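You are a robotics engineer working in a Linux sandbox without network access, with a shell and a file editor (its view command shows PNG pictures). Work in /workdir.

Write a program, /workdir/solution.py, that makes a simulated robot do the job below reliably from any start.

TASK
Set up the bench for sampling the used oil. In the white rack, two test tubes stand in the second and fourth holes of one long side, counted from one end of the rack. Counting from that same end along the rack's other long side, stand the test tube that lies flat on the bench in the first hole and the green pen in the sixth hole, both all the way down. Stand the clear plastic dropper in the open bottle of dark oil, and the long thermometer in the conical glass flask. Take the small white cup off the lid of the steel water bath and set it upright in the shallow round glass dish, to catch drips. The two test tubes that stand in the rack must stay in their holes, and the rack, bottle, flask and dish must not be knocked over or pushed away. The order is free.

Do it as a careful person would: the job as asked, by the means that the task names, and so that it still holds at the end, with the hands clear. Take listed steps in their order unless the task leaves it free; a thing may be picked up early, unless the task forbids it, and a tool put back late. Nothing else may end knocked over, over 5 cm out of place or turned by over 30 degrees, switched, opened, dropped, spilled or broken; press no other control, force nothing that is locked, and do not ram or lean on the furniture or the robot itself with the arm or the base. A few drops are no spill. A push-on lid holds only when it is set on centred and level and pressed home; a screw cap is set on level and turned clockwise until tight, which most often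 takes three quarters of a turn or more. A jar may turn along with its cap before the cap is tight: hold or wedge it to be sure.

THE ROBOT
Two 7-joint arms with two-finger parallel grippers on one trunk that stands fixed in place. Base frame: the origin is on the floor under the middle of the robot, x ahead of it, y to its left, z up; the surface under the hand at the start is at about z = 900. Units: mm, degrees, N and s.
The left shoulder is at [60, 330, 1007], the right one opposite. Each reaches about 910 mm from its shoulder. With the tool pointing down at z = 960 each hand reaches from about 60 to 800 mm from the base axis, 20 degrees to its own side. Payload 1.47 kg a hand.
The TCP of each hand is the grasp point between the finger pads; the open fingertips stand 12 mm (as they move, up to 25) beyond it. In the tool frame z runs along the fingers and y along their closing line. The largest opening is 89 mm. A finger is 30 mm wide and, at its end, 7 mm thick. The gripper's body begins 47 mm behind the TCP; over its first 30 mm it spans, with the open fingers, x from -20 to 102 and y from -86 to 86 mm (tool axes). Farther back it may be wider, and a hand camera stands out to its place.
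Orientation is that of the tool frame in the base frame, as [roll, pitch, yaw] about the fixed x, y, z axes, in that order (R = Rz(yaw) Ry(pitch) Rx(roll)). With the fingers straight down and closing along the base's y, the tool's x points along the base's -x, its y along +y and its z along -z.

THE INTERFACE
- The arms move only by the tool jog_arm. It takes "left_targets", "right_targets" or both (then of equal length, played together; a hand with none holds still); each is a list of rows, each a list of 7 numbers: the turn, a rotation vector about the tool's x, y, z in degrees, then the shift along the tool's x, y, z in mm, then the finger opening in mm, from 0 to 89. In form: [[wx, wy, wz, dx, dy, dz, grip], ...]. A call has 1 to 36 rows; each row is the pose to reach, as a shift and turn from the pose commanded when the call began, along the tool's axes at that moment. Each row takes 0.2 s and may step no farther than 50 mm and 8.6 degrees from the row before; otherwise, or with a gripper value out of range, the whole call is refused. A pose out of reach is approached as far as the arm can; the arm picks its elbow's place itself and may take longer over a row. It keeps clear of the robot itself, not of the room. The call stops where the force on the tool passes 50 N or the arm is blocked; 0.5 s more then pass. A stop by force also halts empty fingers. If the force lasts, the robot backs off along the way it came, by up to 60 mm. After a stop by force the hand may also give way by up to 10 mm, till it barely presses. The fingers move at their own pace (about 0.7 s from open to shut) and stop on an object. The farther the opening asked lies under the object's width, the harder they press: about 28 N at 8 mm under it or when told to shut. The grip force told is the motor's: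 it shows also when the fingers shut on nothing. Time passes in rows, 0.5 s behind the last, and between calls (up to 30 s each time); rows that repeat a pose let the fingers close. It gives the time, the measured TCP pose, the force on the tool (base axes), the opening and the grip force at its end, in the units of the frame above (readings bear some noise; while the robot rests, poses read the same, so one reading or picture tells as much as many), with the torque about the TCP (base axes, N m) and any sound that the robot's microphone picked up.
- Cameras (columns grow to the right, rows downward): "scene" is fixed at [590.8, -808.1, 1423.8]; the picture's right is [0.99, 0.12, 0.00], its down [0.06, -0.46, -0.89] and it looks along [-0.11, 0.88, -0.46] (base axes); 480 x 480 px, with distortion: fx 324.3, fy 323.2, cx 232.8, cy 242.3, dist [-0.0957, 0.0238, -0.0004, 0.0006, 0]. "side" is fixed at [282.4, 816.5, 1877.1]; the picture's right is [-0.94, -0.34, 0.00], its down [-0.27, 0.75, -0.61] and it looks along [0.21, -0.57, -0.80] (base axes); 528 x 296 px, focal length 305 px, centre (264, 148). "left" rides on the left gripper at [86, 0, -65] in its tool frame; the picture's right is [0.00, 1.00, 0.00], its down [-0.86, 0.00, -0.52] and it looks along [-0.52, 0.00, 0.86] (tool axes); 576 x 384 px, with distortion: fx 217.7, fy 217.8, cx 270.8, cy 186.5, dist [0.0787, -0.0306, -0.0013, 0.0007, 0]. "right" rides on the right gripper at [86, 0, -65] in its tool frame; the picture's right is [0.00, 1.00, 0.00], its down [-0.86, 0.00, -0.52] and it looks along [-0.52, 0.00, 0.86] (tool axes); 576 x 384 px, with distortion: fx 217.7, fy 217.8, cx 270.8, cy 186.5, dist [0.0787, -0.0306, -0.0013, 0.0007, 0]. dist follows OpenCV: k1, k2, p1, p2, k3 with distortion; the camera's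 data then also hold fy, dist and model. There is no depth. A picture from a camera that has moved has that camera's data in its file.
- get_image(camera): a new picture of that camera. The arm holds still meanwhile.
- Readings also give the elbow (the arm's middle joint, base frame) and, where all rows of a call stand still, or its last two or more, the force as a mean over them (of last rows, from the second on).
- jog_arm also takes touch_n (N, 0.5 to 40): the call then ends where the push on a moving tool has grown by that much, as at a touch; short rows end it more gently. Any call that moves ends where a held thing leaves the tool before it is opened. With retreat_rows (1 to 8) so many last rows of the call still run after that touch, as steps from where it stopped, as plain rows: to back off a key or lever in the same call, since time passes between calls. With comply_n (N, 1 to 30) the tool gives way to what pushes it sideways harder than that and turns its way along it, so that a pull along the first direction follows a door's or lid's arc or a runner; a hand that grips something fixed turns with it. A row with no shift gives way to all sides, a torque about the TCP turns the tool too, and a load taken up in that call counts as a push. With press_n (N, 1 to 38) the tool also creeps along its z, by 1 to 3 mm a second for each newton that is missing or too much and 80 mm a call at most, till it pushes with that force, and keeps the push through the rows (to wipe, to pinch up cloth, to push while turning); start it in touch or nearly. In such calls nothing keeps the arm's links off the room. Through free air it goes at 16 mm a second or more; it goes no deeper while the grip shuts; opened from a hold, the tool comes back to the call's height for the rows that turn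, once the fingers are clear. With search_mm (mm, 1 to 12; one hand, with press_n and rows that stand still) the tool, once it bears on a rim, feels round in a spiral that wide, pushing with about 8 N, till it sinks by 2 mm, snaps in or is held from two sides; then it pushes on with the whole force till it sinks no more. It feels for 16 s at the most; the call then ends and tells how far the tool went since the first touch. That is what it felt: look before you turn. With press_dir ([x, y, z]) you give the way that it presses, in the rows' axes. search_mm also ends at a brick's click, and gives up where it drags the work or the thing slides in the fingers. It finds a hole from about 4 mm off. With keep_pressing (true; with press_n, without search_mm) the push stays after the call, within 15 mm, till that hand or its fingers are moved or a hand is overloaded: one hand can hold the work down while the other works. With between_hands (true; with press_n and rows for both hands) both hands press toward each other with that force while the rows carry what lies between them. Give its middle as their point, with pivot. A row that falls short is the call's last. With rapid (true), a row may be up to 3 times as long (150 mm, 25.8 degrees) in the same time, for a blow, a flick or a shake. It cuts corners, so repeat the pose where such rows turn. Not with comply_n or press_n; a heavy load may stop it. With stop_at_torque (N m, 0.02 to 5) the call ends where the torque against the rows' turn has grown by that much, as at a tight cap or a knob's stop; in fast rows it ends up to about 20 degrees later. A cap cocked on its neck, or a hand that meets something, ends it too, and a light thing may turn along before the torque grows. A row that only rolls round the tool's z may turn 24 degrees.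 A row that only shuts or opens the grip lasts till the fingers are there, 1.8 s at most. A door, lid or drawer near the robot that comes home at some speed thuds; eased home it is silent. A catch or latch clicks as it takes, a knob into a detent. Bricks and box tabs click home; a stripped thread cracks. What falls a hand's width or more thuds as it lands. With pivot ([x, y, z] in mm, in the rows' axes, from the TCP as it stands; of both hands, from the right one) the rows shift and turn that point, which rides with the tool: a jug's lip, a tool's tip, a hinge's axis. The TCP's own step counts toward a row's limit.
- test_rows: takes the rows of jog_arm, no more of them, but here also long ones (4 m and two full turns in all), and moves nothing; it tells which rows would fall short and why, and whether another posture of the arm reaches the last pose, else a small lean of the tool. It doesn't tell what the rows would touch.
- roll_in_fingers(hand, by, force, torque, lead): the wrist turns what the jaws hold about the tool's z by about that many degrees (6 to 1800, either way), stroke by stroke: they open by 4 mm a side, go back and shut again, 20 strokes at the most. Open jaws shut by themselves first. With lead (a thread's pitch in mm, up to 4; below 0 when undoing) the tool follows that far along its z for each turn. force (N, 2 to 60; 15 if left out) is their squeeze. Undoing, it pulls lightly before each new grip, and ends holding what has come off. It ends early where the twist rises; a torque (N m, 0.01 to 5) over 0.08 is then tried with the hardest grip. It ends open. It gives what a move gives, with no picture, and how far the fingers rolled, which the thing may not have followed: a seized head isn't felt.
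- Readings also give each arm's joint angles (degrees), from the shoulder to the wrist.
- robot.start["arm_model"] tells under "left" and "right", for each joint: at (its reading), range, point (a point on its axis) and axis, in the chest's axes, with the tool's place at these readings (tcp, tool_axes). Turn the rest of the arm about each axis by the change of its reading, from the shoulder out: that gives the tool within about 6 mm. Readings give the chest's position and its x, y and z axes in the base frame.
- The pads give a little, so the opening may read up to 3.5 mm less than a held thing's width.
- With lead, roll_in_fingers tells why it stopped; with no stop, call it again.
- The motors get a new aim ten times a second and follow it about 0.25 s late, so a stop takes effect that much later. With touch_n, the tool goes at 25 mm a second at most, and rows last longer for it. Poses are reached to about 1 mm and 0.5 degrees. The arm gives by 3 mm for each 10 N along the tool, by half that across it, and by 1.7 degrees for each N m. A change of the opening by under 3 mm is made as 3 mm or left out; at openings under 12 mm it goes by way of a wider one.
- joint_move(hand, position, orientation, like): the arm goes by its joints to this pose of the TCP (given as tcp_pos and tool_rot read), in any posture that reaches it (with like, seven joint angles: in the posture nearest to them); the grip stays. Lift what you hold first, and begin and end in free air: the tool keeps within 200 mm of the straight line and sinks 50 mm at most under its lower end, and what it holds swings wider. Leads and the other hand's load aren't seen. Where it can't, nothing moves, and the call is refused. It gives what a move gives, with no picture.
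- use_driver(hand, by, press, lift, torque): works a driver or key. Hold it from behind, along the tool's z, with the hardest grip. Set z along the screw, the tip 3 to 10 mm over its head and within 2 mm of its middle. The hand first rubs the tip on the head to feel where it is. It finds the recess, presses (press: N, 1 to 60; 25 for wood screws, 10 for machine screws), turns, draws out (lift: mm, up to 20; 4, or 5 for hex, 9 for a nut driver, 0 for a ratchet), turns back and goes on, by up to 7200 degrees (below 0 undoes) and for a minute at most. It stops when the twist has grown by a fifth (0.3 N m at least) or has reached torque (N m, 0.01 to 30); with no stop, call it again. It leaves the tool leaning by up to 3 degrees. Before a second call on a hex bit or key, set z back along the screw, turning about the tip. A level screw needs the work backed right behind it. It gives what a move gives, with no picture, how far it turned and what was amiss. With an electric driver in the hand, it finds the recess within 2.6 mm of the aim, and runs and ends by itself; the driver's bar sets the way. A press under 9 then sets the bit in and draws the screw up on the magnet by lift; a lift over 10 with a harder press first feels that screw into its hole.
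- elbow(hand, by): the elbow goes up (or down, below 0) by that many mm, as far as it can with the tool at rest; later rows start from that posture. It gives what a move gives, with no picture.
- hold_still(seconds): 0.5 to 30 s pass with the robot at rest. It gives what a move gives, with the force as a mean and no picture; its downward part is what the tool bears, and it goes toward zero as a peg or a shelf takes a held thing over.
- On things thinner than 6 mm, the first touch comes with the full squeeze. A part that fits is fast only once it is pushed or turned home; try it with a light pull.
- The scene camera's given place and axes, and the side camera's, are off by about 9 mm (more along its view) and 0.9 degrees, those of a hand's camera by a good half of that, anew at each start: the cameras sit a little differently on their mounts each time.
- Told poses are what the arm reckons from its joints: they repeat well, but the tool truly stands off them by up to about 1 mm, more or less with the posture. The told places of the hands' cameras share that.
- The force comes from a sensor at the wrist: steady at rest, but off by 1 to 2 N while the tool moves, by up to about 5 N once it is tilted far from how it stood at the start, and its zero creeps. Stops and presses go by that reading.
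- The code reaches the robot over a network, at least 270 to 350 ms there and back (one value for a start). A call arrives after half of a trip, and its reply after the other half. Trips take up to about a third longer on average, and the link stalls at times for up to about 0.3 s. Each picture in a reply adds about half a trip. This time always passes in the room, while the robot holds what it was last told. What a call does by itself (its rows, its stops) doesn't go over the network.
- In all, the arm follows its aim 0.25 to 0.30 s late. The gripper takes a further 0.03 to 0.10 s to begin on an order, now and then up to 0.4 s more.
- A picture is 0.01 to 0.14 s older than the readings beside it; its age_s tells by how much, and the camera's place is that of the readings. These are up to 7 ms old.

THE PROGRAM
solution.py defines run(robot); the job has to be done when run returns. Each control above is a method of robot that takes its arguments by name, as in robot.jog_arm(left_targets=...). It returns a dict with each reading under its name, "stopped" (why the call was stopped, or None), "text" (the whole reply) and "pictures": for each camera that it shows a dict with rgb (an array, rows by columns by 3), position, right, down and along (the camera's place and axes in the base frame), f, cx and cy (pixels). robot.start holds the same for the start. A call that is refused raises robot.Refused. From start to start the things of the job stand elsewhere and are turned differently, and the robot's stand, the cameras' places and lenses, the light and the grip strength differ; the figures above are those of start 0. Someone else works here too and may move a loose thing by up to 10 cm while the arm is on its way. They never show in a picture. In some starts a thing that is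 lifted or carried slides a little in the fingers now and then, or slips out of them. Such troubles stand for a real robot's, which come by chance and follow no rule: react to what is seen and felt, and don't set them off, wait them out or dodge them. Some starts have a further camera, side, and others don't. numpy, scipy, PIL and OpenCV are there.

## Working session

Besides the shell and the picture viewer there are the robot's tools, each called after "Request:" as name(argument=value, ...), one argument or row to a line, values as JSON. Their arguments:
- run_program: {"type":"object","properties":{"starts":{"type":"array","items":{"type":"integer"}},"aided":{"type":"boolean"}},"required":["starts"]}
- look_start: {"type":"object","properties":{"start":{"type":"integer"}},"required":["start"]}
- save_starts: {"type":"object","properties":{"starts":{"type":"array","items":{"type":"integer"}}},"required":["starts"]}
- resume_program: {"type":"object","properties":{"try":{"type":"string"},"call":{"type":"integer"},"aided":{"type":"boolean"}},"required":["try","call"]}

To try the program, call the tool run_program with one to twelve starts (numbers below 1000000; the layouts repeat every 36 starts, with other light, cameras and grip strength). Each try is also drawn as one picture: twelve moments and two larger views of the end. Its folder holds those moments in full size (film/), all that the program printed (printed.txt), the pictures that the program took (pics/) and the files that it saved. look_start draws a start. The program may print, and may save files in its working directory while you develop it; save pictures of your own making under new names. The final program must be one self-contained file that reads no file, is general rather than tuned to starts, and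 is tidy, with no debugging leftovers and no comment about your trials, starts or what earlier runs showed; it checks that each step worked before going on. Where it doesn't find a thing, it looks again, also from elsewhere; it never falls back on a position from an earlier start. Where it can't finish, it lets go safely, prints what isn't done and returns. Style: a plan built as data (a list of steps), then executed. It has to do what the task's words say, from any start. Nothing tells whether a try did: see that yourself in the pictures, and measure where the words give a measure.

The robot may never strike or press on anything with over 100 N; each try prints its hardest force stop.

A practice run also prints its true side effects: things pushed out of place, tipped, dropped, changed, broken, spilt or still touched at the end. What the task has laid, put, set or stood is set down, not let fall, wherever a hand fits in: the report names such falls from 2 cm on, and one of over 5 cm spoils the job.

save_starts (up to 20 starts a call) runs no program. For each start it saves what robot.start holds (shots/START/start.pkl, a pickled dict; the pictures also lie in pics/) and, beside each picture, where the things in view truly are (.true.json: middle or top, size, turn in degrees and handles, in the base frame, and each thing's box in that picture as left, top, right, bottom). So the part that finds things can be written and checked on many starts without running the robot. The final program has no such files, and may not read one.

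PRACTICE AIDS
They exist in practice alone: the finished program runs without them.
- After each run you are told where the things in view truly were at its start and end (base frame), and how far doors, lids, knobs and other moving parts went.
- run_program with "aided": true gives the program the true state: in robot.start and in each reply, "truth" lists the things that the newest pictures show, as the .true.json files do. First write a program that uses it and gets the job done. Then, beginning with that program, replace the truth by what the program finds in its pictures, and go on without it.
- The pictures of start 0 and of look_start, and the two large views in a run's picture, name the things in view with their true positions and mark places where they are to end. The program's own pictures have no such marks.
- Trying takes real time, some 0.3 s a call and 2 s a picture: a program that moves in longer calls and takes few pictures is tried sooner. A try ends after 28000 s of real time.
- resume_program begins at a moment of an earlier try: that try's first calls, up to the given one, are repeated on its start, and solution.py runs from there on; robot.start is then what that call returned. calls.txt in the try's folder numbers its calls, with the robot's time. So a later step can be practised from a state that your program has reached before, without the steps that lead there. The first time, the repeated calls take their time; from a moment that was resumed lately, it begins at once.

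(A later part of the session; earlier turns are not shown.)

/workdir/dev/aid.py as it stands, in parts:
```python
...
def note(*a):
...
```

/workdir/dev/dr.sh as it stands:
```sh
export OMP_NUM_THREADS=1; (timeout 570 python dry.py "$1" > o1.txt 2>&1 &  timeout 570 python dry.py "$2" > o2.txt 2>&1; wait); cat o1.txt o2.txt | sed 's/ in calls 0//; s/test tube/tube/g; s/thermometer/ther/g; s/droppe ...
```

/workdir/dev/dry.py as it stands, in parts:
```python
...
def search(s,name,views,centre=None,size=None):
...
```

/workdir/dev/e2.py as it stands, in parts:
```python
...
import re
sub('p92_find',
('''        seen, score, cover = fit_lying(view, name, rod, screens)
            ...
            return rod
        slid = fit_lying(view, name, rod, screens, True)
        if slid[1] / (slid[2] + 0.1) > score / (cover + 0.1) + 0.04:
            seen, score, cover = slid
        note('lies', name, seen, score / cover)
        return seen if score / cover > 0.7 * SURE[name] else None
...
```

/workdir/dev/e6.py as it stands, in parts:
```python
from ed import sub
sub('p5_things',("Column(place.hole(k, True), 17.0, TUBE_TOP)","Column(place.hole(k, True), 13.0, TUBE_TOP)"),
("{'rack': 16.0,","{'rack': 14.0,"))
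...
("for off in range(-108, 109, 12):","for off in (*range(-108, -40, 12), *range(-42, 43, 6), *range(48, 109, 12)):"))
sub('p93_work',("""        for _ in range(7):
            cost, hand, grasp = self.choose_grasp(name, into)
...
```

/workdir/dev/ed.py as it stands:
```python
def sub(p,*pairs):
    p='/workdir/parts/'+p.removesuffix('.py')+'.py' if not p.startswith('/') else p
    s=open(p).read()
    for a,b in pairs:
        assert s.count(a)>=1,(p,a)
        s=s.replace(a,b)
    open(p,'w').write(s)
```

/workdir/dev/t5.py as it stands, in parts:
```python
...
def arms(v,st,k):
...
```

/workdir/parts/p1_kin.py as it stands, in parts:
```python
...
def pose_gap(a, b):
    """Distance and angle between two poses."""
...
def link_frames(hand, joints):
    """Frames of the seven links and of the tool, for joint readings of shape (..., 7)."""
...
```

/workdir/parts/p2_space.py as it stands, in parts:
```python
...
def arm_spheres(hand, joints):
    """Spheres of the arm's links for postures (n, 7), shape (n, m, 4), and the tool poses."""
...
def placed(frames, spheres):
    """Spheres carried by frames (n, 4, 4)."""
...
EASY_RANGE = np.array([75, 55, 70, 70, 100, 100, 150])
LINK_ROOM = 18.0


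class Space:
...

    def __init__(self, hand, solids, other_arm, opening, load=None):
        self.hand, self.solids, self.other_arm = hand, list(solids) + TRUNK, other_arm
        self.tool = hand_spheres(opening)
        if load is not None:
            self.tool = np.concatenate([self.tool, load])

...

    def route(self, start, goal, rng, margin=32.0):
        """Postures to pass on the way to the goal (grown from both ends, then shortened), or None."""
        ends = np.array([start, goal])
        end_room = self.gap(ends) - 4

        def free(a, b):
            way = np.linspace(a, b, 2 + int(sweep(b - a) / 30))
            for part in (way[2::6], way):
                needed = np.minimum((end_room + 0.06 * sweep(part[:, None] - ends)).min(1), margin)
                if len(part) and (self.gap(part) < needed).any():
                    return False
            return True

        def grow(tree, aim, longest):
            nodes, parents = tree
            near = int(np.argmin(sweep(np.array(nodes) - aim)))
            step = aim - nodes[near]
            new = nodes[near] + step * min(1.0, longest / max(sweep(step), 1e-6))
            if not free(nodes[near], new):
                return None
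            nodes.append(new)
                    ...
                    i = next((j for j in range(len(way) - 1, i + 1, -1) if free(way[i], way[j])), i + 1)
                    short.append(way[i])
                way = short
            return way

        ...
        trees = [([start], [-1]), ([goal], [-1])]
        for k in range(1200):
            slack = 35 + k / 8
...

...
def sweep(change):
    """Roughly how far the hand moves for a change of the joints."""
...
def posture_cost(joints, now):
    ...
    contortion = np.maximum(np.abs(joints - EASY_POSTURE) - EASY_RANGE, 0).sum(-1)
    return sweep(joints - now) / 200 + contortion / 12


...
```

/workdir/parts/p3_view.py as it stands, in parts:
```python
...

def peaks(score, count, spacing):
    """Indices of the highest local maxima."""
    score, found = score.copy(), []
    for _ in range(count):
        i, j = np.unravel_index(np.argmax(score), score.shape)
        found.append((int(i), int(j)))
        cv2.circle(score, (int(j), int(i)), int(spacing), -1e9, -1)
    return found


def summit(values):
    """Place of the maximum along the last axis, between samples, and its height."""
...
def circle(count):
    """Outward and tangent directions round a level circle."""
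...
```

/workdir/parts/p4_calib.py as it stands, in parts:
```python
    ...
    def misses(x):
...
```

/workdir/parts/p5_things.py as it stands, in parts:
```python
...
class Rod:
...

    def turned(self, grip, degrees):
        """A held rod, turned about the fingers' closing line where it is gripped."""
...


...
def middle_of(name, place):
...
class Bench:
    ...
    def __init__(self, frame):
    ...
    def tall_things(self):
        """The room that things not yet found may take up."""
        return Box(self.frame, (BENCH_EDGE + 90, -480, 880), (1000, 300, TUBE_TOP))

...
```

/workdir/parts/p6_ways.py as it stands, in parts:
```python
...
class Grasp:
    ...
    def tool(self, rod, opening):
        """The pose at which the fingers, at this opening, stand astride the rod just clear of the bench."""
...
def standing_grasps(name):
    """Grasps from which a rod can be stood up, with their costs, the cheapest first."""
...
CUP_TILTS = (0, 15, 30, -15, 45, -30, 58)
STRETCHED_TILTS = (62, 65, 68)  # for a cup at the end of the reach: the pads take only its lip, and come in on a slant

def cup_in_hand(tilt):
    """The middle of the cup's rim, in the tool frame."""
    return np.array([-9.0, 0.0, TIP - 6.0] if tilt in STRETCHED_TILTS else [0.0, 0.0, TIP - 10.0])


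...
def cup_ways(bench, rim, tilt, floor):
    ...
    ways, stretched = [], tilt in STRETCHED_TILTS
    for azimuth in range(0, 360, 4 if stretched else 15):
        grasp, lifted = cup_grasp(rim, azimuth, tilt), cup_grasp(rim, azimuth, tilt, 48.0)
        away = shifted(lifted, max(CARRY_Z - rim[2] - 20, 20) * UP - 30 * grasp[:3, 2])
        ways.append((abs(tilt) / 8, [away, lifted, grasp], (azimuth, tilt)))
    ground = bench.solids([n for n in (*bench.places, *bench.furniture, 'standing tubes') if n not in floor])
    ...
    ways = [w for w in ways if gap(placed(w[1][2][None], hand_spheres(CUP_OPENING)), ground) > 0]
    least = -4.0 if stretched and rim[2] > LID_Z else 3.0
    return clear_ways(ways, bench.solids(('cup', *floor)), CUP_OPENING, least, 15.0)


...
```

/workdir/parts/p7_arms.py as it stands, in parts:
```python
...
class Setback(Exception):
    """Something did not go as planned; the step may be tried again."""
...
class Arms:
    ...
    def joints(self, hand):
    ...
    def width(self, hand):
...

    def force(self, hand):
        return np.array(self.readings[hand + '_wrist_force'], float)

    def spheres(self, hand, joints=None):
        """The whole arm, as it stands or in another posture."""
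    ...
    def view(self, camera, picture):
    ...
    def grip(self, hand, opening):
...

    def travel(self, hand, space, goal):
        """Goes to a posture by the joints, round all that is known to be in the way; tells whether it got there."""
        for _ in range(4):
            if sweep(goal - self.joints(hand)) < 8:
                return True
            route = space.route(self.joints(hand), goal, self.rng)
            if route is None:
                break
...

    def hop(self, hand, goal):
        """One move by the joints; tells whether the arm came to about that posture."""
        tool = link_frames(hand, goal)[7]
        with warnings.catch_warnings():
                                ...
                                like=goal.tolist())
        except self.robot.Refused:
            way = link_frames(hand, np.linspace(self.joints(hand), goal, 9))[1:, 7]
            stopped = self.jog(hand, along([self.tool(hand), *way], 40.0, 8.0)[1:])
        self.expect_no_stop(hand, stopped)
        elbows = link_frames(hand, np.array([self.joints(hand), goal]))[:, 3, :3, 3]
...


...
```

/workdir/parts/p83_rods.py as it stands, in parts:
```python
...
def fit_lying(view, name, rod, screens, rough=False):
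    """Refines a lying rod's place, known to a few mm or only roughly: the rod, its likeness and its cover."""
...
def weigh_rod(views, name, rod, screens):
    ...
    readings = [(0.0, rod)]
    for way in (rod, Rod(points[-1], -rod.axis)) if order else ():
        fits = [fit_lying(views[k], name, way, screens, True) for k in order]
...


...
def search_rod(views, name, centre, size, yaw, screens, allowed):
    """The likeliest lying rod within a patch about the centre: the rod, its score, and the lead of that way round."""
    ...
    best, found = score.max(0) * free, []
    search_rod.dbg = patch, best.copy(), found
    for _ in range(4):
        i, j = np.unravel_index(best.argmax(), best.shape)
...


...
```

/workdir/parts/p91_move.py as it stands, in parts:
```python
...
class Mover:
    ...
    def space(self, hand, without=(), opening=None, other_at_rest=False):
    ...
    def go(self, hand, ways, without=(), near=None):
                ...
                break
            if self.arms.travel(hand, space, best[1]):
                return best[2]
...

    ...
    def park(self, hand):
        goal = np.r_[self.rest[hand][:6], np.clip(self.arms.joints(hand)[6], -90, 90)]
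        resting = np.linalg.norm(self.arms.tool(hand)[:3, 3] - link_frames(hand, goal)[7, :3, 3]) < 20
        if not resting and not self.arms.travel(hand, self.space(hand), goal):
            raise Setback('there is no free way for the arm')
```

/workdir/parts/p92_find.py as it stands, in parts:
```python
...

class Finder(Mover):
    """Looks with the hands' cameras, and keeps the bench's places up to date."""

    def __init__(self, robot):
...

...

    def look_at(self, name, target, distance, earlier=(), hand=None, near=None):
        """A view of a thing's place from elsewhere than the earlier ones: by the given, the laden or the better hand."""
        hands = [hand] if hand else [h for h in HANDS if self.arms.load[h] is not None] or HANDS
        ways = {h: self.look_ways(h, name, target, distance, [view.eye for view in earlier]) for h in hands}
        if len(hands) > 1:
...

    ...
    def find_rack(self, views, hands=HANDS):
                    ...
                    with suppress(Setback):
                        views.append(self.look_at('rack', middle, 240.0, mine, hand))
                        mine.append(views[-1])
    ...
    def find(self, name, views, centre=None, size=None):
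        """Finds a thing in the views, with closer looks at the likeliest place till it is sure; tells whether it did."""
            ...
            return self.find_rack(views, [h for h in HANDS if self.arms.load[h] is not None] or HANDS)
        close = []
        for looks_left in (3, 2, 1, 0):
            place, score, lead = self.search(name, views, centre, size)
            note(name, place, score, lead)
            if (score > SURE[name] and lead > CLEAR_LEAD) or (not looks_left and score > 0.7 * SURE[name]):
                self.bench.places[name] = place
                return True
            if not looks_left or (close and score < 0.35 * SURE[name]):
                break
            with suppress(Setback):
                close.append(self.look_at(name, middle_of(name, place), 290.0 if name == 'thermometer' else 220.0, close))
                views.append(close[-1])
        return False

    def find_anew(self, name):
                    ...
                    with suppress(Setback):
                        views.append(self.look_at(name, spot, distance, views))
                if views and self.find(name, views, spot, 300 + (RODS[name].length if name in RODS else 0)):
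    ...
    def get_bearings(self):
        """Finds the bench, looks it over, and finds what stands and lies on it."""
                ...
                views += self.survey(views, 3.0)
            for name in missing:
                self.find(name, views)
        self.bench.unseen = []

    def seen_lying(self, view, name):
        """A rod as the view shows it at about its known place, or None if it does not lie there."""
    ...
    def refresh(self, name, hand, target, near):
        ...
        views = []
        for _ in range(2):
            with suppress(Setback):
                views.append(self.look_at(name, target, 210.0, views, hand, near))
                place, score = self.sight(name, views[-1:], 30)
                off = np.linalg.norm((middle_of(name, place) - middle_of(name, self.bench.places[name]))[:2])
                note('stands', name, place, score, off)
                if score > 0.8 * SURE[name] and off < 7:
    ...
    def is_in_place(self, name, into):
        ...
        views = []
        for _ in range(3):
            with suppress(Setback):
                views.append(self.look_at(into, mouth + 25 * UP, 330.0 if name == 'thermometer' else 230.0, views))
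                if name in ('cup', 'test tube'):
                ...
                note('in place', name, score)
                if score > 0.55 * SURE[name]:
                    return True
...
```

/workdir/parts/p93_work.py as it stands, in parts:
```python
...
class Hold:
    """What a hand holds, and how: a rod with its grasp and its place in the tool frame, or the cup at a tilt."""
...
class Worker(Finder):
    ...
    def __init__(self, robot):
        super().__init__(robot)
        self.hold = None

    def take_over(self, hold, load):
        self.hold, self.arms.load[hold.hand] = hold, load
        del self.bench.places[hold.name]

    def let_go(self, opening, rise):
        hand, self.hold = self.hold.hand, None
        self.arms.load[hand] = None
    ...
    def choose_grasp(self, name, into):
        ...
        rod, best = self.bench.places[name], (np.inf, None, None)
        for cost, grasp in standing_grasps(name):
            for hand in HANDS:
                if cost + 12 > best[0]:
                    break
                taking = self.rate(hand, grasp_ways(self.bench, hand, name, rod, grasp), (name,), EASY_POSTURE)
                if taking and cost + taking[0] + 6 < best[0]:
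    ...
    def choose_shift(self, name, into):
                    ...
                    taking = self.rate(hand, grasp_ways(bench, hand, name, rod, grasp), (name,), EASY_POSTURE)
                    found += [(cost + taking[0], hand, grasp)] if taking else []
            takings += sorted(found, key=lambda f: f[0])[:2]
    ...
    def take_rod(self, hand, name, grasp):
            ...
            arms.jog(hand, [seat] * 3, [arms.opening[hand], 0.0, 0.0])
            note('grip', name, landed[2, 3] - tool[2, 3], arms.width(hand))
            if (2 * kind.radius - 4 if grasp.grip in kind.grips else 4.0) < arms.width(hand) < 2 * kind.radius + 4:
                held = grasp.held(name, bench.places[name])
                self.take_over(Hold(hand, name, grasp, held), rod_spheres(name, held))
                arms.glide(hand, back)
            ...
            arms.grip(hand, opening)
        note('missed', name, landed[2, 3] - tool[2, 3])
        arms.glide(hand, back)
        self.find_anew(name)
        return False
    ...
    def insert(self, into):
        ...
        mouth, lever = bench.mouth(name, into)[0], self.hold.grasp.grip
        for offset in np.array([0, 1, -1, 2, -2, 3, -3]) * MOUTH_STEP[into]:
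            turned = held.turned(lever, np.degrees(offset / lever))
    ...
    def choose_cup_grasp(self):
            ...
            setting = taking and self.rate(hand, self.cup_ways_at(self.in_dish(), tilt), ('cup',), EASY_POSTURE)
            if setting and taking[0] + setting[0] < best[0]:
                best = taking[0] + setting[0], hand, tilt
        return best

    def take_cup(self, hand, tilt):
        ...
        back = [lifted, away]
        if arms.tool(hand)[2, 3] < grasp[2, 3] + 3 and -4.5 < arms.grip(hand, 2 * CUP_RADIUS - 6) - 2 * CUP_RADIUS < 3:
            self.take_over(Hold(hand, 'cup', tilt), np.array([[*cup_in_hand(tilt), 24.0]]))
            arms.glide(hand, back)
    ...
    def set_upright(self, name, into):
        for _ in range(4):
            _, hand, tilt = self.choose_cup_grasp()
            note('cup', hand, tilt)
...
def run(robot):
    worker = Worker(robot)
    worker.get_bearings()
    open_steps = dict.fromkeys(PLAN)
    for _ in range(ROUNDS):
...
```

View /workdir/dev/a.png

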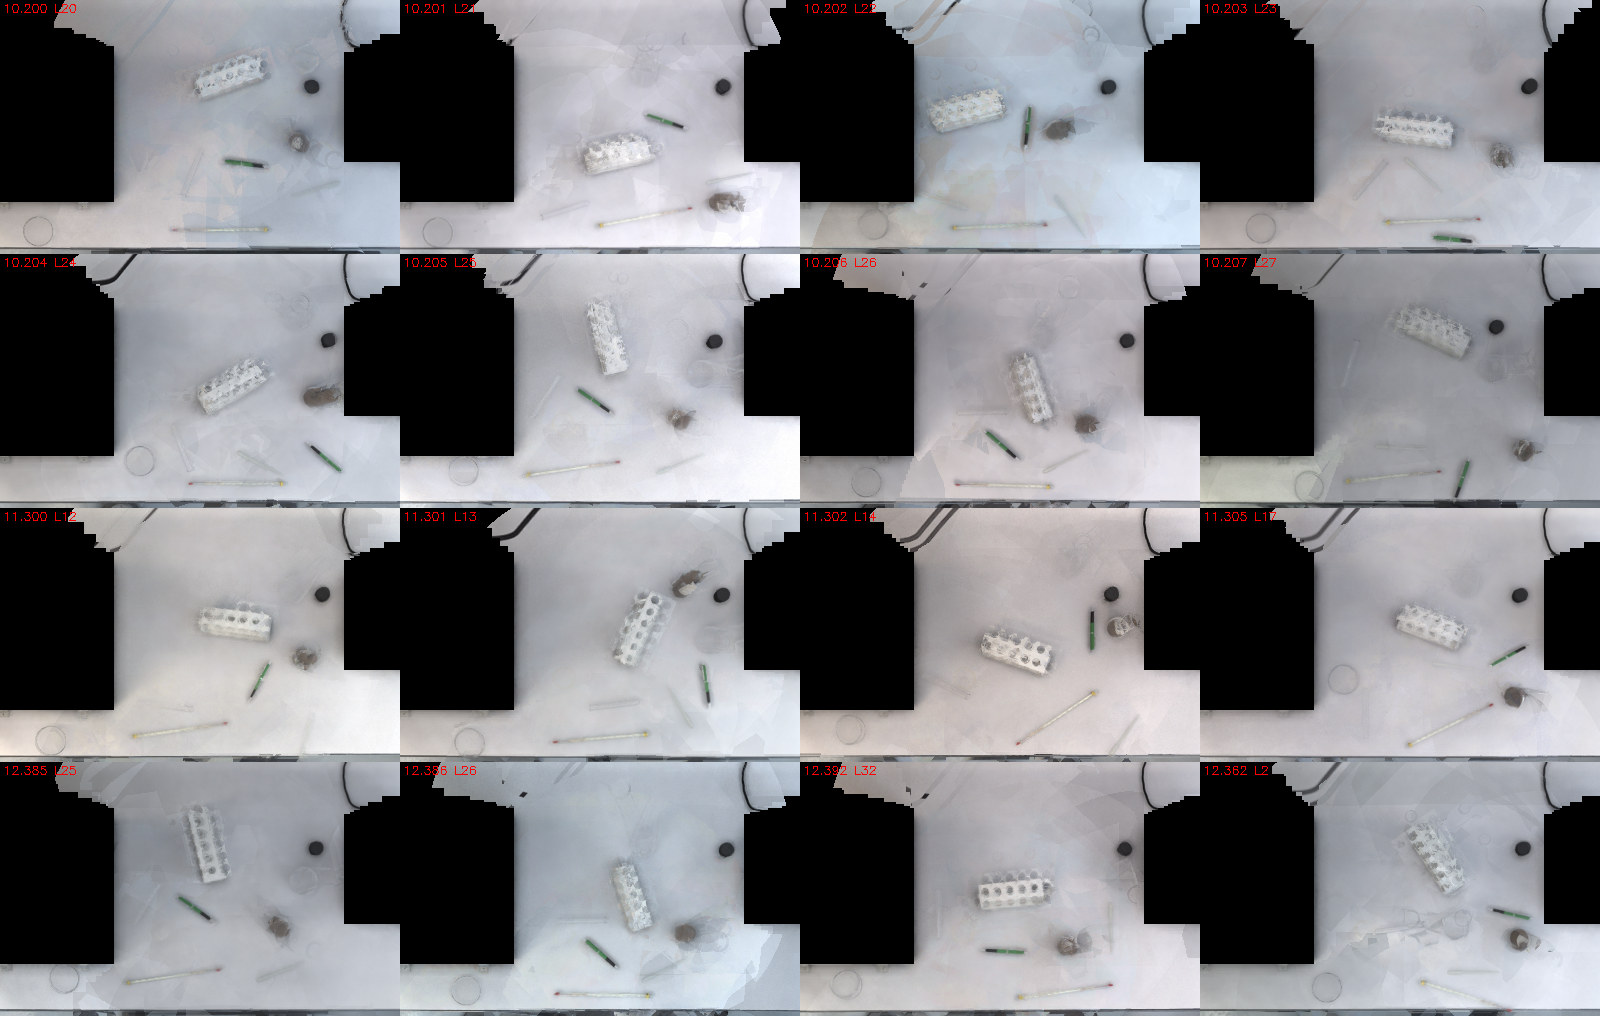

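```bash
cd /workdir/dev; cat > e7.py <<'E'
from ed import sub
sub('p2_space',
("""    def __init__(self, hand, solids, other_arm, opening, load=None):
        self.hand, self.solids, self.other_arm = hand, list(solids) + TRUNK, other_arm
""","""    def __init__(self, hand, solids, other_arm, opening, load=None):
        self.hand, self.solids, self.other_arm = hand, list(solids) + TRUNK, other_arm
"""),
('''    def route(self, start, goal, rng, margin=32.0):
        """Postures to pass on the way to the goal (grown from both ends, then shortened), or None."""
        ends = np.array([start, goal])
        end_room = self.gap(ends) - 4

        def free(a, b):
            way = np.linspace(a, b, 2 + int(sweep(b - a) / 30))
            for part in (way[2::6], way):
                needed = np.minimum((end_room + 0.06 * sweep(part[:, None] - ends)).min(1), margin)
                if len(part) and (self.gap(part) < needed).any():
                    return False
            return True
''','''    def route(self, start, goal, rng, wary_of=()):
        """Postures to pass on the way to the goal (grown from both ends, then shortened), or None.

        It keeps clear of all that is known, and out of the solids in wary_of as far as its ends allow."""
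        ends = np.array([start, goal])

        def room(joints):
            links, tools = arm_spheres(self.hand, joints)
            whole = np.concatenate([links[:, NEAR_SHOULDER:], placed(tools, self.tool)], 1)
            return np.stack([self.gap(joints), gap(whole, wary_of) + ROUTE_ROOM], 1)

        end_room = room(ends) - [4, 12]

        def free(a, b):
            way = np.linspace(a, b, 2 + int(sweep(b - a) / 30))
            for part in (way[2::6], way):
                needed = np.minimum((end_room + 0.06 * sweep(part[:, None] - ends)[..., None]).min(1), ROUTE_ROOM)
                if len(part) and (room(part) < needed).any():
                    return False
            return True
'''),
("LINK_ROOM = 18.0\n","LINK_ROOM = 18.0\nROUTE_ROOM = 32.0\n"),
("for k in range(1200):","for k in range(300 if wary_of else 1200):"),
("""    return sweep(joints - now) / 200 + contortion / 12
""","""    wrist_bent_back = np.maximum(10 - joints[..., 5], 0)
    return sweep(joints - now) / 200 + contortion / 12 + wrist_bent_back / 4
"""))
sub('p7_arms',
('''    def travel(self, hand, space, goal):
        """Goes to a posture by the joints, round all that is known to be in the way; tells whether it got there."""
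        for _ in range(4):
            if sweep(goal - self.joints(hand)) < 8:
                return True
            route = space.route(self.joints(hand), goal, self.rng)
''','''    def travel(self, hand, space, goal, wary_of):
        """Goes to a posture by the joints, round all that is known to be in the way; tells whether it got there."""
        for _ in range(2):
            if sweep(goal - self.joints(hand)) < 8:
                return True
            route = space.route(self.joints(hand), goal, self.rng, wary_of) or space.route(self.joints(hand), goal, self.rng)
'''),
('''        """One move by the joints; tells whether the arm came to about that posture."""
''','''        """One move by the joints, or by rows if even its parts are refused; tells whether it came to that posture."""
'''),
('''        except self.robot.Refused:
''','''        except self.robot.Refused:
            if np.abs(goal - self.joints(hand)).max() > 25:
                return self.hop(hand, (self.joints(hand) + goal) / 2) and self.hop(hand, goal)
'''),
('''    def force(self, hand):
        return np.array(self.readings[hand + '_wrist_force'], float)

''',''))
sub('p91_move',
("""        for _ in range(3):
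            space""","""        for _ in range(4):
            space"""),
("self.arms.travel(hand, space, best[1])","self.arms.travel(hand, space, best[1], [self.bench.tall_things()])"),
("""        resting = np.linalg.norm(self.arms.tool(hand)[:3, 3] - link_frames(hand, goal)[7, :3, 3]) < 20
        if not resting and not self.arms.travel(hand, self.space(hand), goal):
            raise Setback('there is no free way for the arm')
""","""        for _ in range(2):
            resting = np.linalg.norm(self.arms.tool(hand)[:3, 3] - link_frames(hand, goal)[7, :3, 3]) < 20
            if resting or self.arms.travel(hand, self.space(hand), goal, [self.bench.tall_things()]):
                return
        raise Setback('there is no free way for the arm')
"""))
sub('p5_things',('"""The room that things not yet found may take up."""','"""The room that standing things may take up while their places are not known."""'))
sub('p3_view',('''def peaks(score, count, spacing):
    """Indices of the highest local maxima."""
    score, found = score.copy(), []
    for _ in range(count):
        i, j = np.unravel_index(np.argmax(score), score.shape)
        found.append((int(i), int(j)))
        cv2.circle(score, (int(j), int(i)), int(spacing), -1e9, -1)
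    return found


''',''))
sub('p6_ways',
("STRETCHED_TILTS = (62, 65, 68) ","STRETCHED_TILTS = (62, 64, 66, 67, 68) "),
("[-9.0, 0.0, TIP - 6.0]","[-10.0, 0.0, TIP - 3.0]"),
("range(0, 360, 4 if stretched else 15)","range(0, 360, 3 if stretched else 15)"),
("ways.append((abs(tilt) / 8, [away","ways.append((abs(tilt) / 8 + 1.5 * max(tilt - 60, 0), [away"),
("least = -4.0 if","least = -2.5 if"))
sub('p83_rods',("    search_rod.dbg = patch, best.copy(), found\n",""))
sub('p92_find',
('''        close = []
        for looks_left in (3, 2, 1, 0):
            place, score, lead = self.search(name, views, centre, size)
            note(name, place, score, lead)
''','''        close = []
        for looks_left in (3, 2, 1, 0):
            place, score, lead = self.search(name, views, centre, size)
            if close:
                nearby = self.search(name, close, middle_of(name, place), 30 + (RODS[name].length if name in RODS else 0))
                note('close', name, place, score, lead, *nearby)
                place, score, lead = max((place, score, lead), nearby, key=lambda found: found[1])
            note(name, place, score, lead)
'''),
('''                close.append(self.look_at(name, middle_of(name, place), 290.0 if name == 'thermometer' else 220.0, close))
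                views.append(close[-1])
        return False
''','''                close.append(self.look_closely(name, place, close))
                views.append(close[-1])
        return False

    def look_closely(self, name, place, earlier):
        """A close view of a thing; a tube is viewed from beyond each end in turn, as its rim shows only from the open side."""
        eyes, target = [view.eye for view in earlier], middle_of(name, place)
        if name != 'test tube':
            return self.look_at(name, target, 290.0 if name == 'thermometer' else 220.0, eyes)
        outward = place.axis * (-1 if sum((eye - target) @ place.axis for eye in eyes) > 0 else 1)
        return self.look_at(name, target + 70 * outward, 200.0, [*eyes, target + 200 * UP, target - 100 * outward + 170 * UP])
'''),
('''    def look_at(self, name, target, distance, earlier=(), hand=None, near=None):
        """A view of a thing's place from elsewhere than the earlier ones: by the given, the laden or the better hand."""''',
'''    def look_at(self, name, target, distance, unlike=(), hand=None, near=None):
        """A view of a thing's place, not from near the points in unlike: by the given, the laden or the better hand."""'''),
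("distance, [view.eye for view in earlier]) for h in hands}","distance, unlike) for h in hands}"),
("240.0, mine, hand)","240.0, eyes_of(mine), hand)"),
("self.look_at(name, spot, distance, views)","self.look_at(name, spot, distance, eyes_of(views))"),
("210.0, views, hand, near)","210.0, eyes_of(views), hand, near)"),
("else 230.0, views))","else 230.0, eyes_of(views)))"),
("eyes, target = [view.eye for view in earlier], middle_of","eyes, target = eyes_of(earlier), middle_of"),
("""

class Finder(Mover):""","""

def eyes_of(views):
    return [view.eye for view in views]


class Finder(Mover):"""),
("""            for name in missing:
                self.find(name, views)
""","""            for name in missing:
                self.find(name, views)
                if all(tall in self.bench.places for tall in ('rack', 'bottle', 'flask')):
                    self.bench.unseen = []
"""),
('''        slid = fit_lying(view, name, rod, screens, True)
        if slid[1] / (slid[2] + 0.1) > score / (cover + 0.1) + 0.04:
            seen, score, cover = slid
''','''        for way, lead in ((rod, 0.04), (rod.reversed(RODS[name].length), 0.15)):
            other = fit_lying(view, name, way, screens, True)
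            if other[1] / (other[2] + 0.1) > score / (cover + 0.1) + lead:
                seen, score, cover = other
'''),
("if score > 0.55 * SURE[name]:","if score > 0.45 * SURE[name]:"))
sub('p5_things',('''    def turned(self, grip''','''    def reversed(self, length):
        return Rod(self.at(length), -self.axis)

    def turned(self, grip'''))
sub('p83_rods',("(rod, Rod(points[-1], -rod.axis))","(rod, rod.reversed(RODS[name].length))"))
sub('p93_work',
("""        self.hold = None

    def take_over""","""        self.hold = None
        self.misses = []    # (thing, grasp) for each grip that got nothing

    def doubt(self, name, grasp):
        \"\"\"What a grasp costs more for having missed before.\"\"\"
        return 8.0 * self.misses.count((name, grasp))

    def take_over"""),
("""        for cost, grasp in standing_grasps(name):
            for hand in HANDS:
                if cost + 12 > best[0]:
""","""        for cost, grasp in standing_grasps(name):
            cost += self.doubt(name, grasp)
            for hand in HANDS:
                if cost + 12 > best[0]:
"""),
("found += [(cost + taking[0], hand, grasp)] if taking else []","found += [(cost + self.doubt(name, grasp) + taking[0], hand, grasp)] if taking else []"),
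("""        note('missed', name, landed[2, 3] - tool[2, 3])
""","""        note('missed', name, landed[2, 3] - tool[2, 3])
        self.misses.append((name, grasp))
"""),
("np.array([0, 1, -1, 2, -2, 3, -3])","np.array([0, 1, 2, -1, 3, -2, 4])"),
("""            if setting and taking[0] + setting[0] < best[0]:
                best = taking[0] + setting[0], hand, tilt
""","""            if setting and taking[0] + setting[0] + self.doubt('cup', tilt) < best[0]:
                best = taking[0] + setting[0] + self.doubt('cup', tilt), hand, tilt
"""),
("arms.tool(hand)[2, 3] < grasp[2, 3] + 3 and","arms.tool(hand)[2, 3] < grasp[2, 3] + 4 and"),
("""arms.width(hand))
        arms.grip(hand, CUP_OPENING)
""","""arms.width(hand))
        self.misses.append(('cup', tilt))
        arms.grip(hand, CUP_OPENING)
"""),
("""            self.take_over(Hold(hand, 'cup', tilt)""","""            note('grip', 'cup', arms.tool(hand)[2, 3] - grasp[2, 3], pose_gap(arms.tool(hand), grasp)[0], arms.width(hand))
            self.take_over(Hold(hand, 'cup', tilt)"""),
("""    worker.get_bearings()
""","""    with suppress(Setback, robot.Refused):
        worker.get_bearings()
"""))
E
python e7.py; grep -n "dbg" /workdir/parts/*; M=qc G='cup|follow|SETB' bash dr.sh "[32,26,15]" "[16,21,0]"
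```

```text
 32|real 9|[cup e0.0 0.80 1.0] [cup right 67] [stands cup e0.0 0.80] [stands cup e0.0 0.80] [grip cup 2.8 3.0 29] [left to go cup -3.3] [in place cup 0.80] ['v9', 't45']|
 26|real 10|[cup e0.0 0.80 1.0] [cup right 62] [stands cup e0.0 0.80] [stands cup e0.0 0.80] [grip cup 2.8 3.0 29] [left to go cup -3.3] [in place cup 0.80] ['v9', 't45']|
 15|real 5|[cup e0.0 0.80 1.0] [cup left 45] [stands cup e0.0 0.80] [stands cup e0.0 0.80] [grip cup 2.8 2.8 29] [left to go cup -3.0] [in place cup 0.80] ['v9', 't40']|
 16|real 9|[cup e0.0 0.80 1.0] [cup left -30] [stands cup e0.0 0.80] [stands cup e0.0 0.80] [grip cup 2.8 2.8 29] [left to go cup -3.0] [in place cup 0.80] ['v9', 't54']|
 21|real 5|[cup e0.0 0.80 1.0] [cup left -30] [stands cup e0.0 0.80] [stands cup e0.0 0.80] [grip cup 2.8 2.8 29] [left to go cup -3.3] [in place cup 0.80] ['v9', 't43']|
 0|real 4|[cup e0.0 0.80 1.0] [cup left 45] [stands cup e0.0 0.80] [stands cup e0.0 0.80] [grip cup 2.8 2.8 29] [left to go cup -3.3] [in place cup 0.80] ['v9', 't44']|
```

```bash
cd /workdir/dev; M=q G='shift|None|follow|SETB' bash dr.sh "range(0,36,2)" "range(1,36,2)"
```

```text
 0|real 42 in calls 1|[tube inf None None] [shift tube 34.7 left g75 p-20 cf] ['v35', 't261']|
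 2|real 66 in calls 1|[shift tube 40.4 right g75 p0 cf] [pen inf None None] [shift pen 40.2 right g43 p0 cf] ['v37', 't276']|
 4|real 58 in calls 1| ['v33', 't228']|
 6|real 30 in calls 1| ['v33', 't223']|
 8|real 37 in calls 1|[tube inf None None] [shift tube 47.5 left g45 p20] ['v35', 't246']|
 10|real 40| ['v33', 't220']|
 12|real 44 in calls 1| ['v33', 't228']|
 14|real 43 in calls 1| ['v33', 't218']|
 16|real 32| ['v33', 't235']|
 18|real 45|[pen inf None None] [shift pen 33.5 right g71 p-20 cf] ['v35', 't243']|
 20|real 44 in calls 1| ['v33', 't224']|
 22|real 82 in calls 1|[tube inf None None] [shift tube 43.5 right g75 p-20] [pen inf None None] [shift pen 35.0 right g43 p-20] ['v37', 't292']|
 24|
 1|real 35 in calls 1| ['v33', 't231']|
 3|real 34 in calls 1| ['v33', 't240']|
 5|real 77 in calls 1|[drop inf None None] [shift drop 37.0 right g78 p0 cf] ['v35', 't260']|
 7|real 37 in calls 1|[pen inf None None] [shift pen 33.6 right g71 p0 cf] ['v35', 't248']|
 9|real 36| ['v33', 't238']|
 13|real 28 in calls 1|[pen inf None None] [shift pen 30.3 right g71 p-20] ['v35', 't256']|
 15|real 35| ['v33', 't198']|
 17|real 55 in calls 1|[drop inf None None] [shift drop 38.3 right g78 p-20 cf] ['v35', 't259']|
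 19|real 27 in calls 1| ['v33', 't230']|
 21|real 53 in calls 1|[pen inf None None] [shift pen 48.3 right g71 p0 cf r-6] ['v35', 't256']|
 23|real 65 in calls 1|[drop inf None None] [shift drop 33.7 right g54 p0] ['v35', 't249']|
 25|real 66 in calls 1|[tube inf None None] [shift tube 73.0 right g75 p0 cf r-10] ['v35', 't263']|
 27|
```

Request:
run_program(
  starts=[428,423,411,412,401,404],
  aided=true,
)

```text
start 428: the program ran to its end; ended at 464 s after 205 calls; force stops 0; side effects: none; picture: runs/013_start428/film.png
truly, at the start (base frame, mm): pen middle [371.0, -470.0, 905.0], turned 42.0 degrees; rk top [413.0, -655.0, 904.0], turned -130.0 degrees; dropper middle [190.0, -747.0, 907.0], turned 136.0 degrees; used engine oil bottle middle [243.0, -617.0, 966.0], turned 90.0 degrees; lab thermometer middle [155.0, -511.0, 905.0], turned 53.0 degrees; conical flask middle [279.0, -881.0, 972.0], turned -43.0 degrees; test tube middle [588.0, -411.0, 908.0], turned -44.0 degrees; rk top [509.0, -539.0, 904.0], turned -130.0 degrees; small white cup middle [887.0, -60.0, 1198.0], turned -135.0 degrees; petri dish middle [630.0, -67.0, 907.0], turned 171.0 degrees; test tube middle [514.0, -578.0, 979.0], turned 104.0 degrees; test tube middle [476.0, -625.0, 979.0], turned 104.0 degrees; test tube rack middle [473.0, -607.0, 937.0], turned -130.0 degrees
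truly, at the end (base frame, mm): pen middle [411.0, -646.0, 975.0], turned -87.0 degrees; rk top [413.0, -655.0, 904.0], turned -130.0 degrees; dropper middle [239.0, -617.0, 981.0], turned 1.0 degrees; used engine oil bottle middle [243.0, -617.0, 966.0], turned 90.0 degrees; lab thermometer middle [281.0, -892.0, 1053.0], turned -87.0 degrees; conical flask middle [279.0, -881.0, 972.0], turned -43.0 degrees; test tube middle [512.0, -538.0, 979.0], turned -5.0 degrees; rk top [509.0, -539.0, 904.0], turned -130.0 degrees; small white cup middle [630.0, -68.0, 915.0], turned 152.0 degrees; petri dish middle [630.0, -67.0, 907.0], turned 171.0 degrees; test tube middle [514.0, -578.0, 979.0], turned 104.0 degrees; test tube middle [476.0, -625.0, 979.0], turned 104.0 degrees
truly, parts that move: air pump knob turns from 0 (shut) to 270 (open) degrees: 0 at the start, 0 to 0 on the way, 0 at the end; rotameter valve turns from 0 (shut) to 270 (open) degrees: 0 at the start, 0 to 0 on the way, 0 at the end; centrifuge lid turns from 0 (shut) to 100 (open) degrees: -0 at the start, -0 to -0 on the way, -0 at the end; centrifuge speed knob turns from 0 (shut) to 270 (open) degrees: 0 at the start, 0 to 0 on the way, 0 at the end; centrifuge power button slides from 0 (shut) to 2 (open) mm: -0 at the start, -0 to -0 on the way, -0 at the end; warming bath socket flap turns from 0 (shut) to 115 (open) degrees: 28.3 at the start, 28.3 to 28.3 on the way, 28.3 at the end; warming bath switch turns from -10 (shut) to 10 (open) degrees: 10 at the start, 10 to 10 on the way, 10 at the end; warming bath temperature knob turns from 0 (shut) to 270 (open) degrees: 98 at the start, 98 to 98 on the way, 98 at the end
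real 1016 in calls 776

start 423: the program ran to its end; ended at 386 s after 167 calls; force stops 0; side effects: none; picture: runs/013_start423/film.png
truly, at the start (base frame, mm): pen middle [378.0, -243.0, 905.0], turned 161.0 degrees; rk top [771.0, -234.0, 904.0], turned -115.0 degrees; dropper middle [481.0, -60.0, 907.0], turned -92.0 degrees; used engine oil bottle middle [472.0, -433.0, 966.0], turned 140.0 degrees; lab thermometer middle [390.0, -35.0, 905.0], turned 96.0 degrees; conical flask middle [717.0, -342.0, 972.0], turned 156.0 degrees; test tube middle [729.0, 89.0, 908.0], turned -17.0 degrees; rk top [835.0, -97.0, 904.0], turned -115.0 degrees; small white cup middle [570.0, 585.0, 1198.0], turned -90.0 degrees; petri dish middle [361.0, 213.0, 907.0], turned 83.0 degrees; test tube middle [850.0, -134.0, 979.0], turned 119.0 degrees; test tube middle [825.0, -188.0, 979.0], turned 119.0 degrees; warming bath return hose middle [673.0, 280.0, 1283.0]; steel bath lid middle [565.0, 410.0, 1207.0], turned -90.0 degrees
truly, at the end (base frame, mm): pen middle [763.0, -234.0, 974.0], turned 9.0 degrees; rk top [771.0, -234.0, 904.0], turned -115.0 degrees; dropper middle [469.0, -431.0, 981.0], turned -104.0 degrees; used engine oil bottle middle [472.0, -433.0, 966.0], turned 140.0 degrees; lab thermometer middle [727.0, -344.0, 1054.0], turned 4.0 degrees; conical flask middle [717.0, -342.0, 972.0], turned 156.0 degrees; test tube middle [729.0, 89.0, 908.0], turned -17.0 degrees; rk top [835.0, -97.0, 904.0], turned -115.0 degrees; small white cup middle [359.0, 214.0, 915.0], turned -91.0 degrees; petri dish middle [361.0, 213.0, 907.0], turned 83.0 degrees; test tube middle [850.0, -134.0, 979.0], turned 119.0 degrees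; test tube middle [825.0, -188.0, 979.0], turned 119.0 degrees; air pump knob middle [418.0, 753.0, 1004.0], turned to 0.0 degrees (shut 0.0, open 270.0)
truly, parts that move: air pump knob turns from 0 (shut) to 270 (open) degrees: 0 at the start, 0 to 0 on the way, 0 at the end; centrifuge speed knob turns from 0 (shut) to 270 (open) degrees: 0 at the start, 0 to 0 on the way, 0 at the end; centrifuge lid turns from 0 (shut) to 100 (open) degrees: -0 at the start, -0 to -0 on the way, -0 at the end; centrifuge power button slides from 0 (shut) to 2 (open) mm: -0 at the start, -0 to -0 on the way, -0 at the end; warming bath socket flap turns from 0 (shut) to 115 (open) degrees: 28.3 at the start, 28.3 to 28.3 on the way, 28.3 at the end; rotameter valve turns from 0 (shut) to 270 (open) degrees: 0 at the start, 0 to 0 on the way, 0 at the end; warming bath switch turns from -10 (shut) to 10 (open) degrees: 10 at the start, 10 to 10 on the way, 10 at the end; centre boss thumb screw turns from 0 (shut) to 180 (open) degrees: -0 at the start, -0 to -0 on the way, -0 at the end
41 v19 t67 SETBACK Setback there is no way to take the test tube
41 v19 t67 SETBACK Setback there is no way to take the test tube
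41 v19 t67 SETBACK Setback there is no way to take the test tube
165 v49 t367 SETBACK Setback there is no way to take the test tube
165 v49 t367 SETBACK Setback there is no way to take the test tube
165 v49 t367 SETBACK Setback there is no way to take the test tube
Not done: the test tube in the rack (there is no way to take the test tube).
real 868 in calls 606

start 411: the program ran to its end; ended at 598 s after 293 calls; force stops 0; side effects: none; picture: runs/013_start411/film.png
truly, at the start (base frame, mm): pen middle [532.0, 110.0, 905.0], turned 176.0 degrees; rk top [685.0, 473.0, 904.0], turned -74.0 degrees; dropper middle [602.0, 163.0, 907.0], turned -36.0 degrees; used engine oil bottle middle [637.0, 344.0, 966.0], turned 145.0 degrees; lab thermometer middle [332.0, 292.0, 905.0], turned 180.0 degrees; conical flask middle [801.0, 110.0, 972.0], turned 91.0 degrees; test tube middle [530.0, 526.0, 908.0], turned -49.0 degrees; rk top [645.0, 618.0, 904.0], turned -74.0 degrees; small white cup middle [60.0, 816.0, 1198.0], turned -45.0 degrees; petri dish middle [66.0, 542.0, 907.0], turned 82.0 degrees; test tube middle [680.0, 600.0, 979.0], turned 160.0 degrees; test tube middle [696.0, 542.0, 979.0], turned 160.0 degrees; warming bath return hose middle [348.0, 674.0, 1283.0]; steel bath lid middle [180.0, 689.0, 1207.0], turned -45.0 degrees
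truly, at the end (base frame, mm): pen middle [681.0, 470.0, 971.0], turned 32.0 degrees; rk top [687.0, 474.0, 904.0], turned -74.0 degrees; dropper middle [634.0, 343.0, 981.0], turned 29.0 degrees; used engine oil bottle middle [638.0, 344.0, 966.0], turned 145.0 degrees; lab thermometer middle [793.0, 116.0, 1054.0], turned 139.0 degrees; conical flask middle [801.0, 110.0, 972.0], turned 91.0 degrees; test tube middle [640.0, 619.0, 979.0], turned 137.0 degrees; rk top [645.0, 618.0, 904.0], turned -74.0 degrees; small white cup middle [60.0, 816.0, 1198.0], turned -45.0 degrees; petri dish middle [66.0, 542.0, 907.0], turned 82.0 degrees; test tube middle [680.0, 601.0, 979.0], turned 161.0 degrees; test tube middle [697.0, 543.0, 979.0], turned 160.0 degrees; steel bath lid middle [180.0, 689.0, 1207.0], turned -45.0 degrees; warming bath return hose middle [348.0, 674.0, 1283.0]; rotameter valve middle [5.0, 858.0, 1288.0], turned to 0.0 degrees (shut 0.0, open 270.0)
truly, parts that move: centrifuge lid turns from 0 (shut) to 100 (open) degrees: -0 at the start, -0 to -0 on the way, -0 at the end; warming bath socket flap turns from 0 (shut) to 115 (open) degrees: 28.3 at the start, 28.3 to 28.3 on the way, 28.3 at the end; rotameter valve turns from 0 (shut) to 270 (open) degrees: 0 at the start, 0 to 0 on the way, 0 at the end; air pump knob turns from 0 (shut) to 270 (open) degrees: 0 at the start, 0 to 0 on the way, 0 at the end; centrifuge speed knob turns from 0 (shut) to 270 (open) degrees: 0 at the start, 0 to 0 on the way, 0 at the end; centrifuge power button slides from 0 (shut) to 2 (open) mm: -0 at the start, -0 to -0 on the way, -0 at the end; spare socket flap turns from 0 (shut) to 115 (open) degrees: -0 at the start, -0 to -0 on the way, -0 at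 the end; warming bath switch turns from -10 (shut) to 10 (open) degrees: 10 at the start, 10 to 10 on the way, 10 at the end
84 v27 t187 STOP stopped in row 7 (left hand): the held thing left the tool; the commanded pose is now the measured one
84 v27 t187 SETBACK Dropped stopped in row 7 (left hand): the held thing left the tool; the commanded pose is now the measured one
206 v61 t424 SETBACK Missing the cup is not to be seen
253 v73 t532 STOP stopped (left hand): the arm was blocked (forearm on something outside); the commanded pose is now the measured one
290 v85 t592 SETBACK Missing the cup is not to be seen
Not done: the cup in the dish (the cup is not to be seen).
real 1330 in calls 1109

start 412: the program ran to its end; ended at 506 s after 198 calls; force stops 0; side effects: none; picture: runs/013_start412/film.png
truly, at the start (base frame, mm): pen middle [598.0, 313.0, 905.0], turned -116.0 degrees; rk top [783.0, 496.0, 904.0], turned -56.0 degrees; dropper middle [499.0, 239.0, 907.0], turned -66.0 degrees; used engine oil bottle middle [754.0, 250.0, 966.0], turned 107.0 degrees; lab thermometer middle [377.0, 180.0, 905.0], turned 151.0 degrees; conical flask middle [796.0, 385.0, 972.0], turned 48.0 degrees; test tube middle [487.0, 562.0, 908.0], turned 137.0 degrees; rk top [698.0, 620.0, 904.0], turned -56.0 degrees; small white cup middle [-11.0, 887.0, 1198.0], turned -45.0 degrees; petri dish middle [240.0, 442.0, 907.0], turned 66.0 degrees; test tube middle [737.0, 615.0, 979.0], turned 178.0 degrees; test tube middle [771.0, 565.0, 979.0], turned 178.0 degrees; warming bath return hose middle [277.0, 745.0, 1283.0]
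truly, at the end (base frame, mm): pen middle [774.0, 497.0, 974.0], turned -10.0 degrees; rk top [784.0, 496.0, 904.0], turned -56.0 degrees; dropper middle [751.0, 250.0, 981.0], turned -9.0 degrees; used engine oil bottle middle [754.0, 250.0, 966.0], turned 107.0 degrees; lab thermometer middle [804.0, 378.0, 1054.0], turned -28.0 degrees; conical flask middle [796.0, 385.0, 972.0], turned 48.0 degrees; test tube middle [693.0, 619.0, 979.0], turned 141.0 degrees; rk top [698.0, 620.0, 904.0], turned -56.0 degrees; small white cup middle [238.0, 440.0, 915.0], turned 13.0 degrees; petri dish middle [240.0, 442.0, 907.0], turned 66.0 degrees; test tube middle [737.0, 614.0, 979.0], turned 179.0 degrees; test tube middle [771.0, 565.0, 979.0], turned 178.0 degrees; warming bath return hose middle [277.0, 745.0, 1283.0]; steel bath lid middle [109.0, 760.0, 1207.0], turned -45.0 degrees
truly, parts that move: warming bath socket flap turns from 0 (shut) to 115 (open) degrees: 28.3 at the start, 28.3 to 28.3 on the way, 28.3 at the end; centrifuge speed knob turns from 0 (shut) to 270 (open) degrees: 0 at the start, 0 to 0 on the way, 0 at the end; centrifuge lid turns from 0 (shut) to 100 (open) degrees: -0 at the start, -0 to -0 on the way, -0 at the end; centrifuge power button slides from 0 (shut) to 2 (open) mm: -0 at the start, -0 to -0 on the way, -0 at the end; air pump knob turns from 0 (shut) to 270 (open) degrees: 0 at the start, 0 to 0 on the way, 0 at the end; spare socket flap turns from 0 (shut) to 115 (open) degrees: -0 at the start, -0 to -0 on the way, -0 at the end; rotameter valve turns from 0 (shut) to 270 (open) degrees: 0 at the start, 0 to 0 on the way, 0 at the end; warming bath switch turns from -10 (shut) to 10 (open) degrees: 10 at the start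, 10 to 10 on the way, 10 at the end
17 v9 t28 STOP stopped (left hand): the arm was blocked (forearm on something outside); the commanded pose is now the measured one
real 1060 in calls 796

start 401: the program ran to its end; ended at 503 s after 218 calls; force stops 0; side effects: none; picture: runs/013_start401/film.png
truly, at the start (base frame, mm): pen middle [518.0, -212.0, 905.0], turned -120.0 degrees; rk top [766.0, -187.0, 904.0], turned -26.0 degrees; dropper middle [450.0, -367.0, 907.0], turned -69.0 degrees; used engine oil bottle middle [421.0, -239.0, 966.0], turned -179.0 degrees; lab thermometer middle [354.0, -122.0, 905.0], turned 92.0 degrees; conical flask middle [806.0, -317.0, 972.0], turned -121.0 degrees; test tube middle [525.0, 25.0, 908.0], turned 99.0 degrees; rk top [630.0, -122.0, 904.0], turned -26.0 degrees; small white cup middle [570.0, 585.0, 1198.0], turned -90.0 degrees; petri dish middle [412.0, 121.0, 907.0], turned 165.0 degrees; test tube middle [667.0, -107.0, 979.0], turned -152.0 degrees; test tube middle [721.0, -133.0, 979.0], turned -152.0 degrees; warming bath return hose middle [673.0, 280.0, 1283.0]; steel bath lid middle [565.0, 410.0, 1207.0], turned -90.0 degrees
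truly, at the end (base frame, mm): pen middle [771.0, -184.0, 975.0], turned -149.0 degrees; rk top [766.0, -187.0, 904.0], turned -26.0 degrees; dropper middle [419.0, -242.0, 981.0], turned 82.0 degrees; used engine oil bottle middle [421.0, -239.0, 966.0], turned -179.0 degrees; lab thermometer middle [816.0, -313.0, 1054.0], turned 13.0 degrees; conical flask middle [806.0, -317.0, 972.0], turned -121.0 degrees; test tube middle [626.0, -125.0, 979.0], turned -144.0 degrees; rk top [630.0, -122.0, 904.0], turned -26.0 degrees; small white cup middle [411.0, 125.0, 915.0], turned -122.0 degrees; petri dish middle [412.0, 121.0, 907.0], turned 165.0 degrees; test tube middle [667.0, -107.0, 979.0], turned -152.0 degrees; test tube middle [721.0, -133.0, 979.0], turned -152.0 degrees
truly, parts that move: warming bath socket flap turns from 0 (shut) to 115 (open) degrees: 28.3 at the start, 28.3 to 28.3 on the way, 28.3 at the end; rotameter valve turns from 0 (shut) to 270 (open) degrees: 0 at the start, 0 to 0 on the way, 0 at the end; air pump knob turns from 0 (shut) to 270 (open) degrees: 0 at the start, 0 to 0 on the way, 0 at the end; centrifuge speed knob turns from 0 (shut) to 270 (open) degrees: 0 at the start, 0 to 0 on the way, 0 at the end; centrifuge lid turns from 0 (shut) to 100 (open) degrees: -0 at the start, -0 to -0 on the way, -0 at the end; centrifuge power button slides from 0 (shut) to 2 (open) mm: -0 at the start, -0 to -0 on the way, -0 at the end; warming bath switch turns from -10 (shut) to 10 (open) degrees: 10 at the start, 10 to 10 on the way, 10 at the end; centre boss thumb screw turns from 0 (shut) to 180 (open) degrees: -0 at the start, -0 to -0 on the way, -0 at the end
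real 1059 in calls 829

start 404: the program ran to its end; ended at 517 s after 214 calls; force stops 0; side effects: none; picture: runs/013_start404/film.png
truly, at the start (base frame, mm): pen middle [570.0, -153.0, 905.0], turned -162.0 degrees; rk top [750.0, -68.0, 904.0], turned -83.0 degrees; dropper middle [419.0, -413.0, 907.0], turned -107.0 degrees; used engine oil bottle middle [535.0, -346.0, 966.0], turned -16.0 degrees; lab thermometer middle [425.0, -24.0, 905.0], turned 96.0 degrees; conical flask middle [848.0, -206.0, 972.0], turned 83.0 degrees; test tube middle [662.0, 133.0, 908.0], turned -98.0 degrees; rk top [732.0, 82.0, 904.0], turned -83.0 degrees; small white cup middle [620.0, 635.0, 1198.0], turned -90.0 degrees; petri dish middle [435.0, 413.0, 907.0], turned 102.0 degrees; test tube middle [764.0, 59.0, 979.0], turned 151.0 degrees; test tube middle [771.0, -1.0, 979.0], turned 151.0 degrees; warming bath return hose middle [723.0, 330.0, 1283.0]; steel bath lid middle [615.0, 460.0, 1207.0], turned -90.0 degrees
truly, at the end (base frame, mm): pen middle [744.0, -72.0, 975.0], turned 39.0 degrees; rk top [750.0, -68.0, 904.0], turned -83.0 degrees; dropper middle [535.0, -350.0, 981.0], turned 110.0 degrees; used engine oil bottle middle [535.0, -346.0, 966.0], turned -16.0 degrees; lab thermometer middle [858.0, -203.0, 1053.0], turned 6.0 degrees; conical flask middle [848.0, -206.0, 972.0], turned 83.0 degrees; test tube middle [727.0, 84.0, 979.0], turned 163.0 degrees; rk top [733.0, 82.0, 904.0], turned -83.0 degrees; small white cup middle [435.0, 415.0, 915.0], turned 149.0 degrees; petri dish middle [435.0, 413.0, 907.0], turned 102.0 degrees; test tube middle [765.0, 59.0, 979.0], turned 151.0 degrees; test tube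 middle [772.0, -1.0, 979.0], turned 151.0 degrees
truly, parts that move: rotameter valve turns from 0 (shut) to 270 (open) degrees: 0 at the start, 0 to 0 on the way, 0 at the end; air pump knob turns from 0 (shut) to 270 (open) degrees: 0 at the start, 0 to 0 on the way, 0 at the end; centrifuge speed knob turns from 0 (shut) to 270 (open) degrees: 0 at the start, 0 to 0 on the way, 0 at the end; centrifuge lid turns from 0 (shut) to 100 (open) degrees: -0 at the start, -0 to -0 on the way, -0 at the end; centrifuge power button slides from 0 (shut) to 2 (open) mm: -0 at the start, -0 to -0 on the way, -0 at the end; warming bath socket flap turns from 0 (shut) to 115 (open) degrees: 28.3 at the start, 28.3 to 28.3 on the way, 28.3 at the end; warming bath switch turns from -10 (shut) to 10 (open) degrees: 10 at the start, 10 to 10 on the way, 10 at the end; centre boss wing screw turns from 0 (shut) to 180 (open) degrees: 0 at the start, 0 to 0 on the way, 0 at the end
real 1096 in calls 854
```

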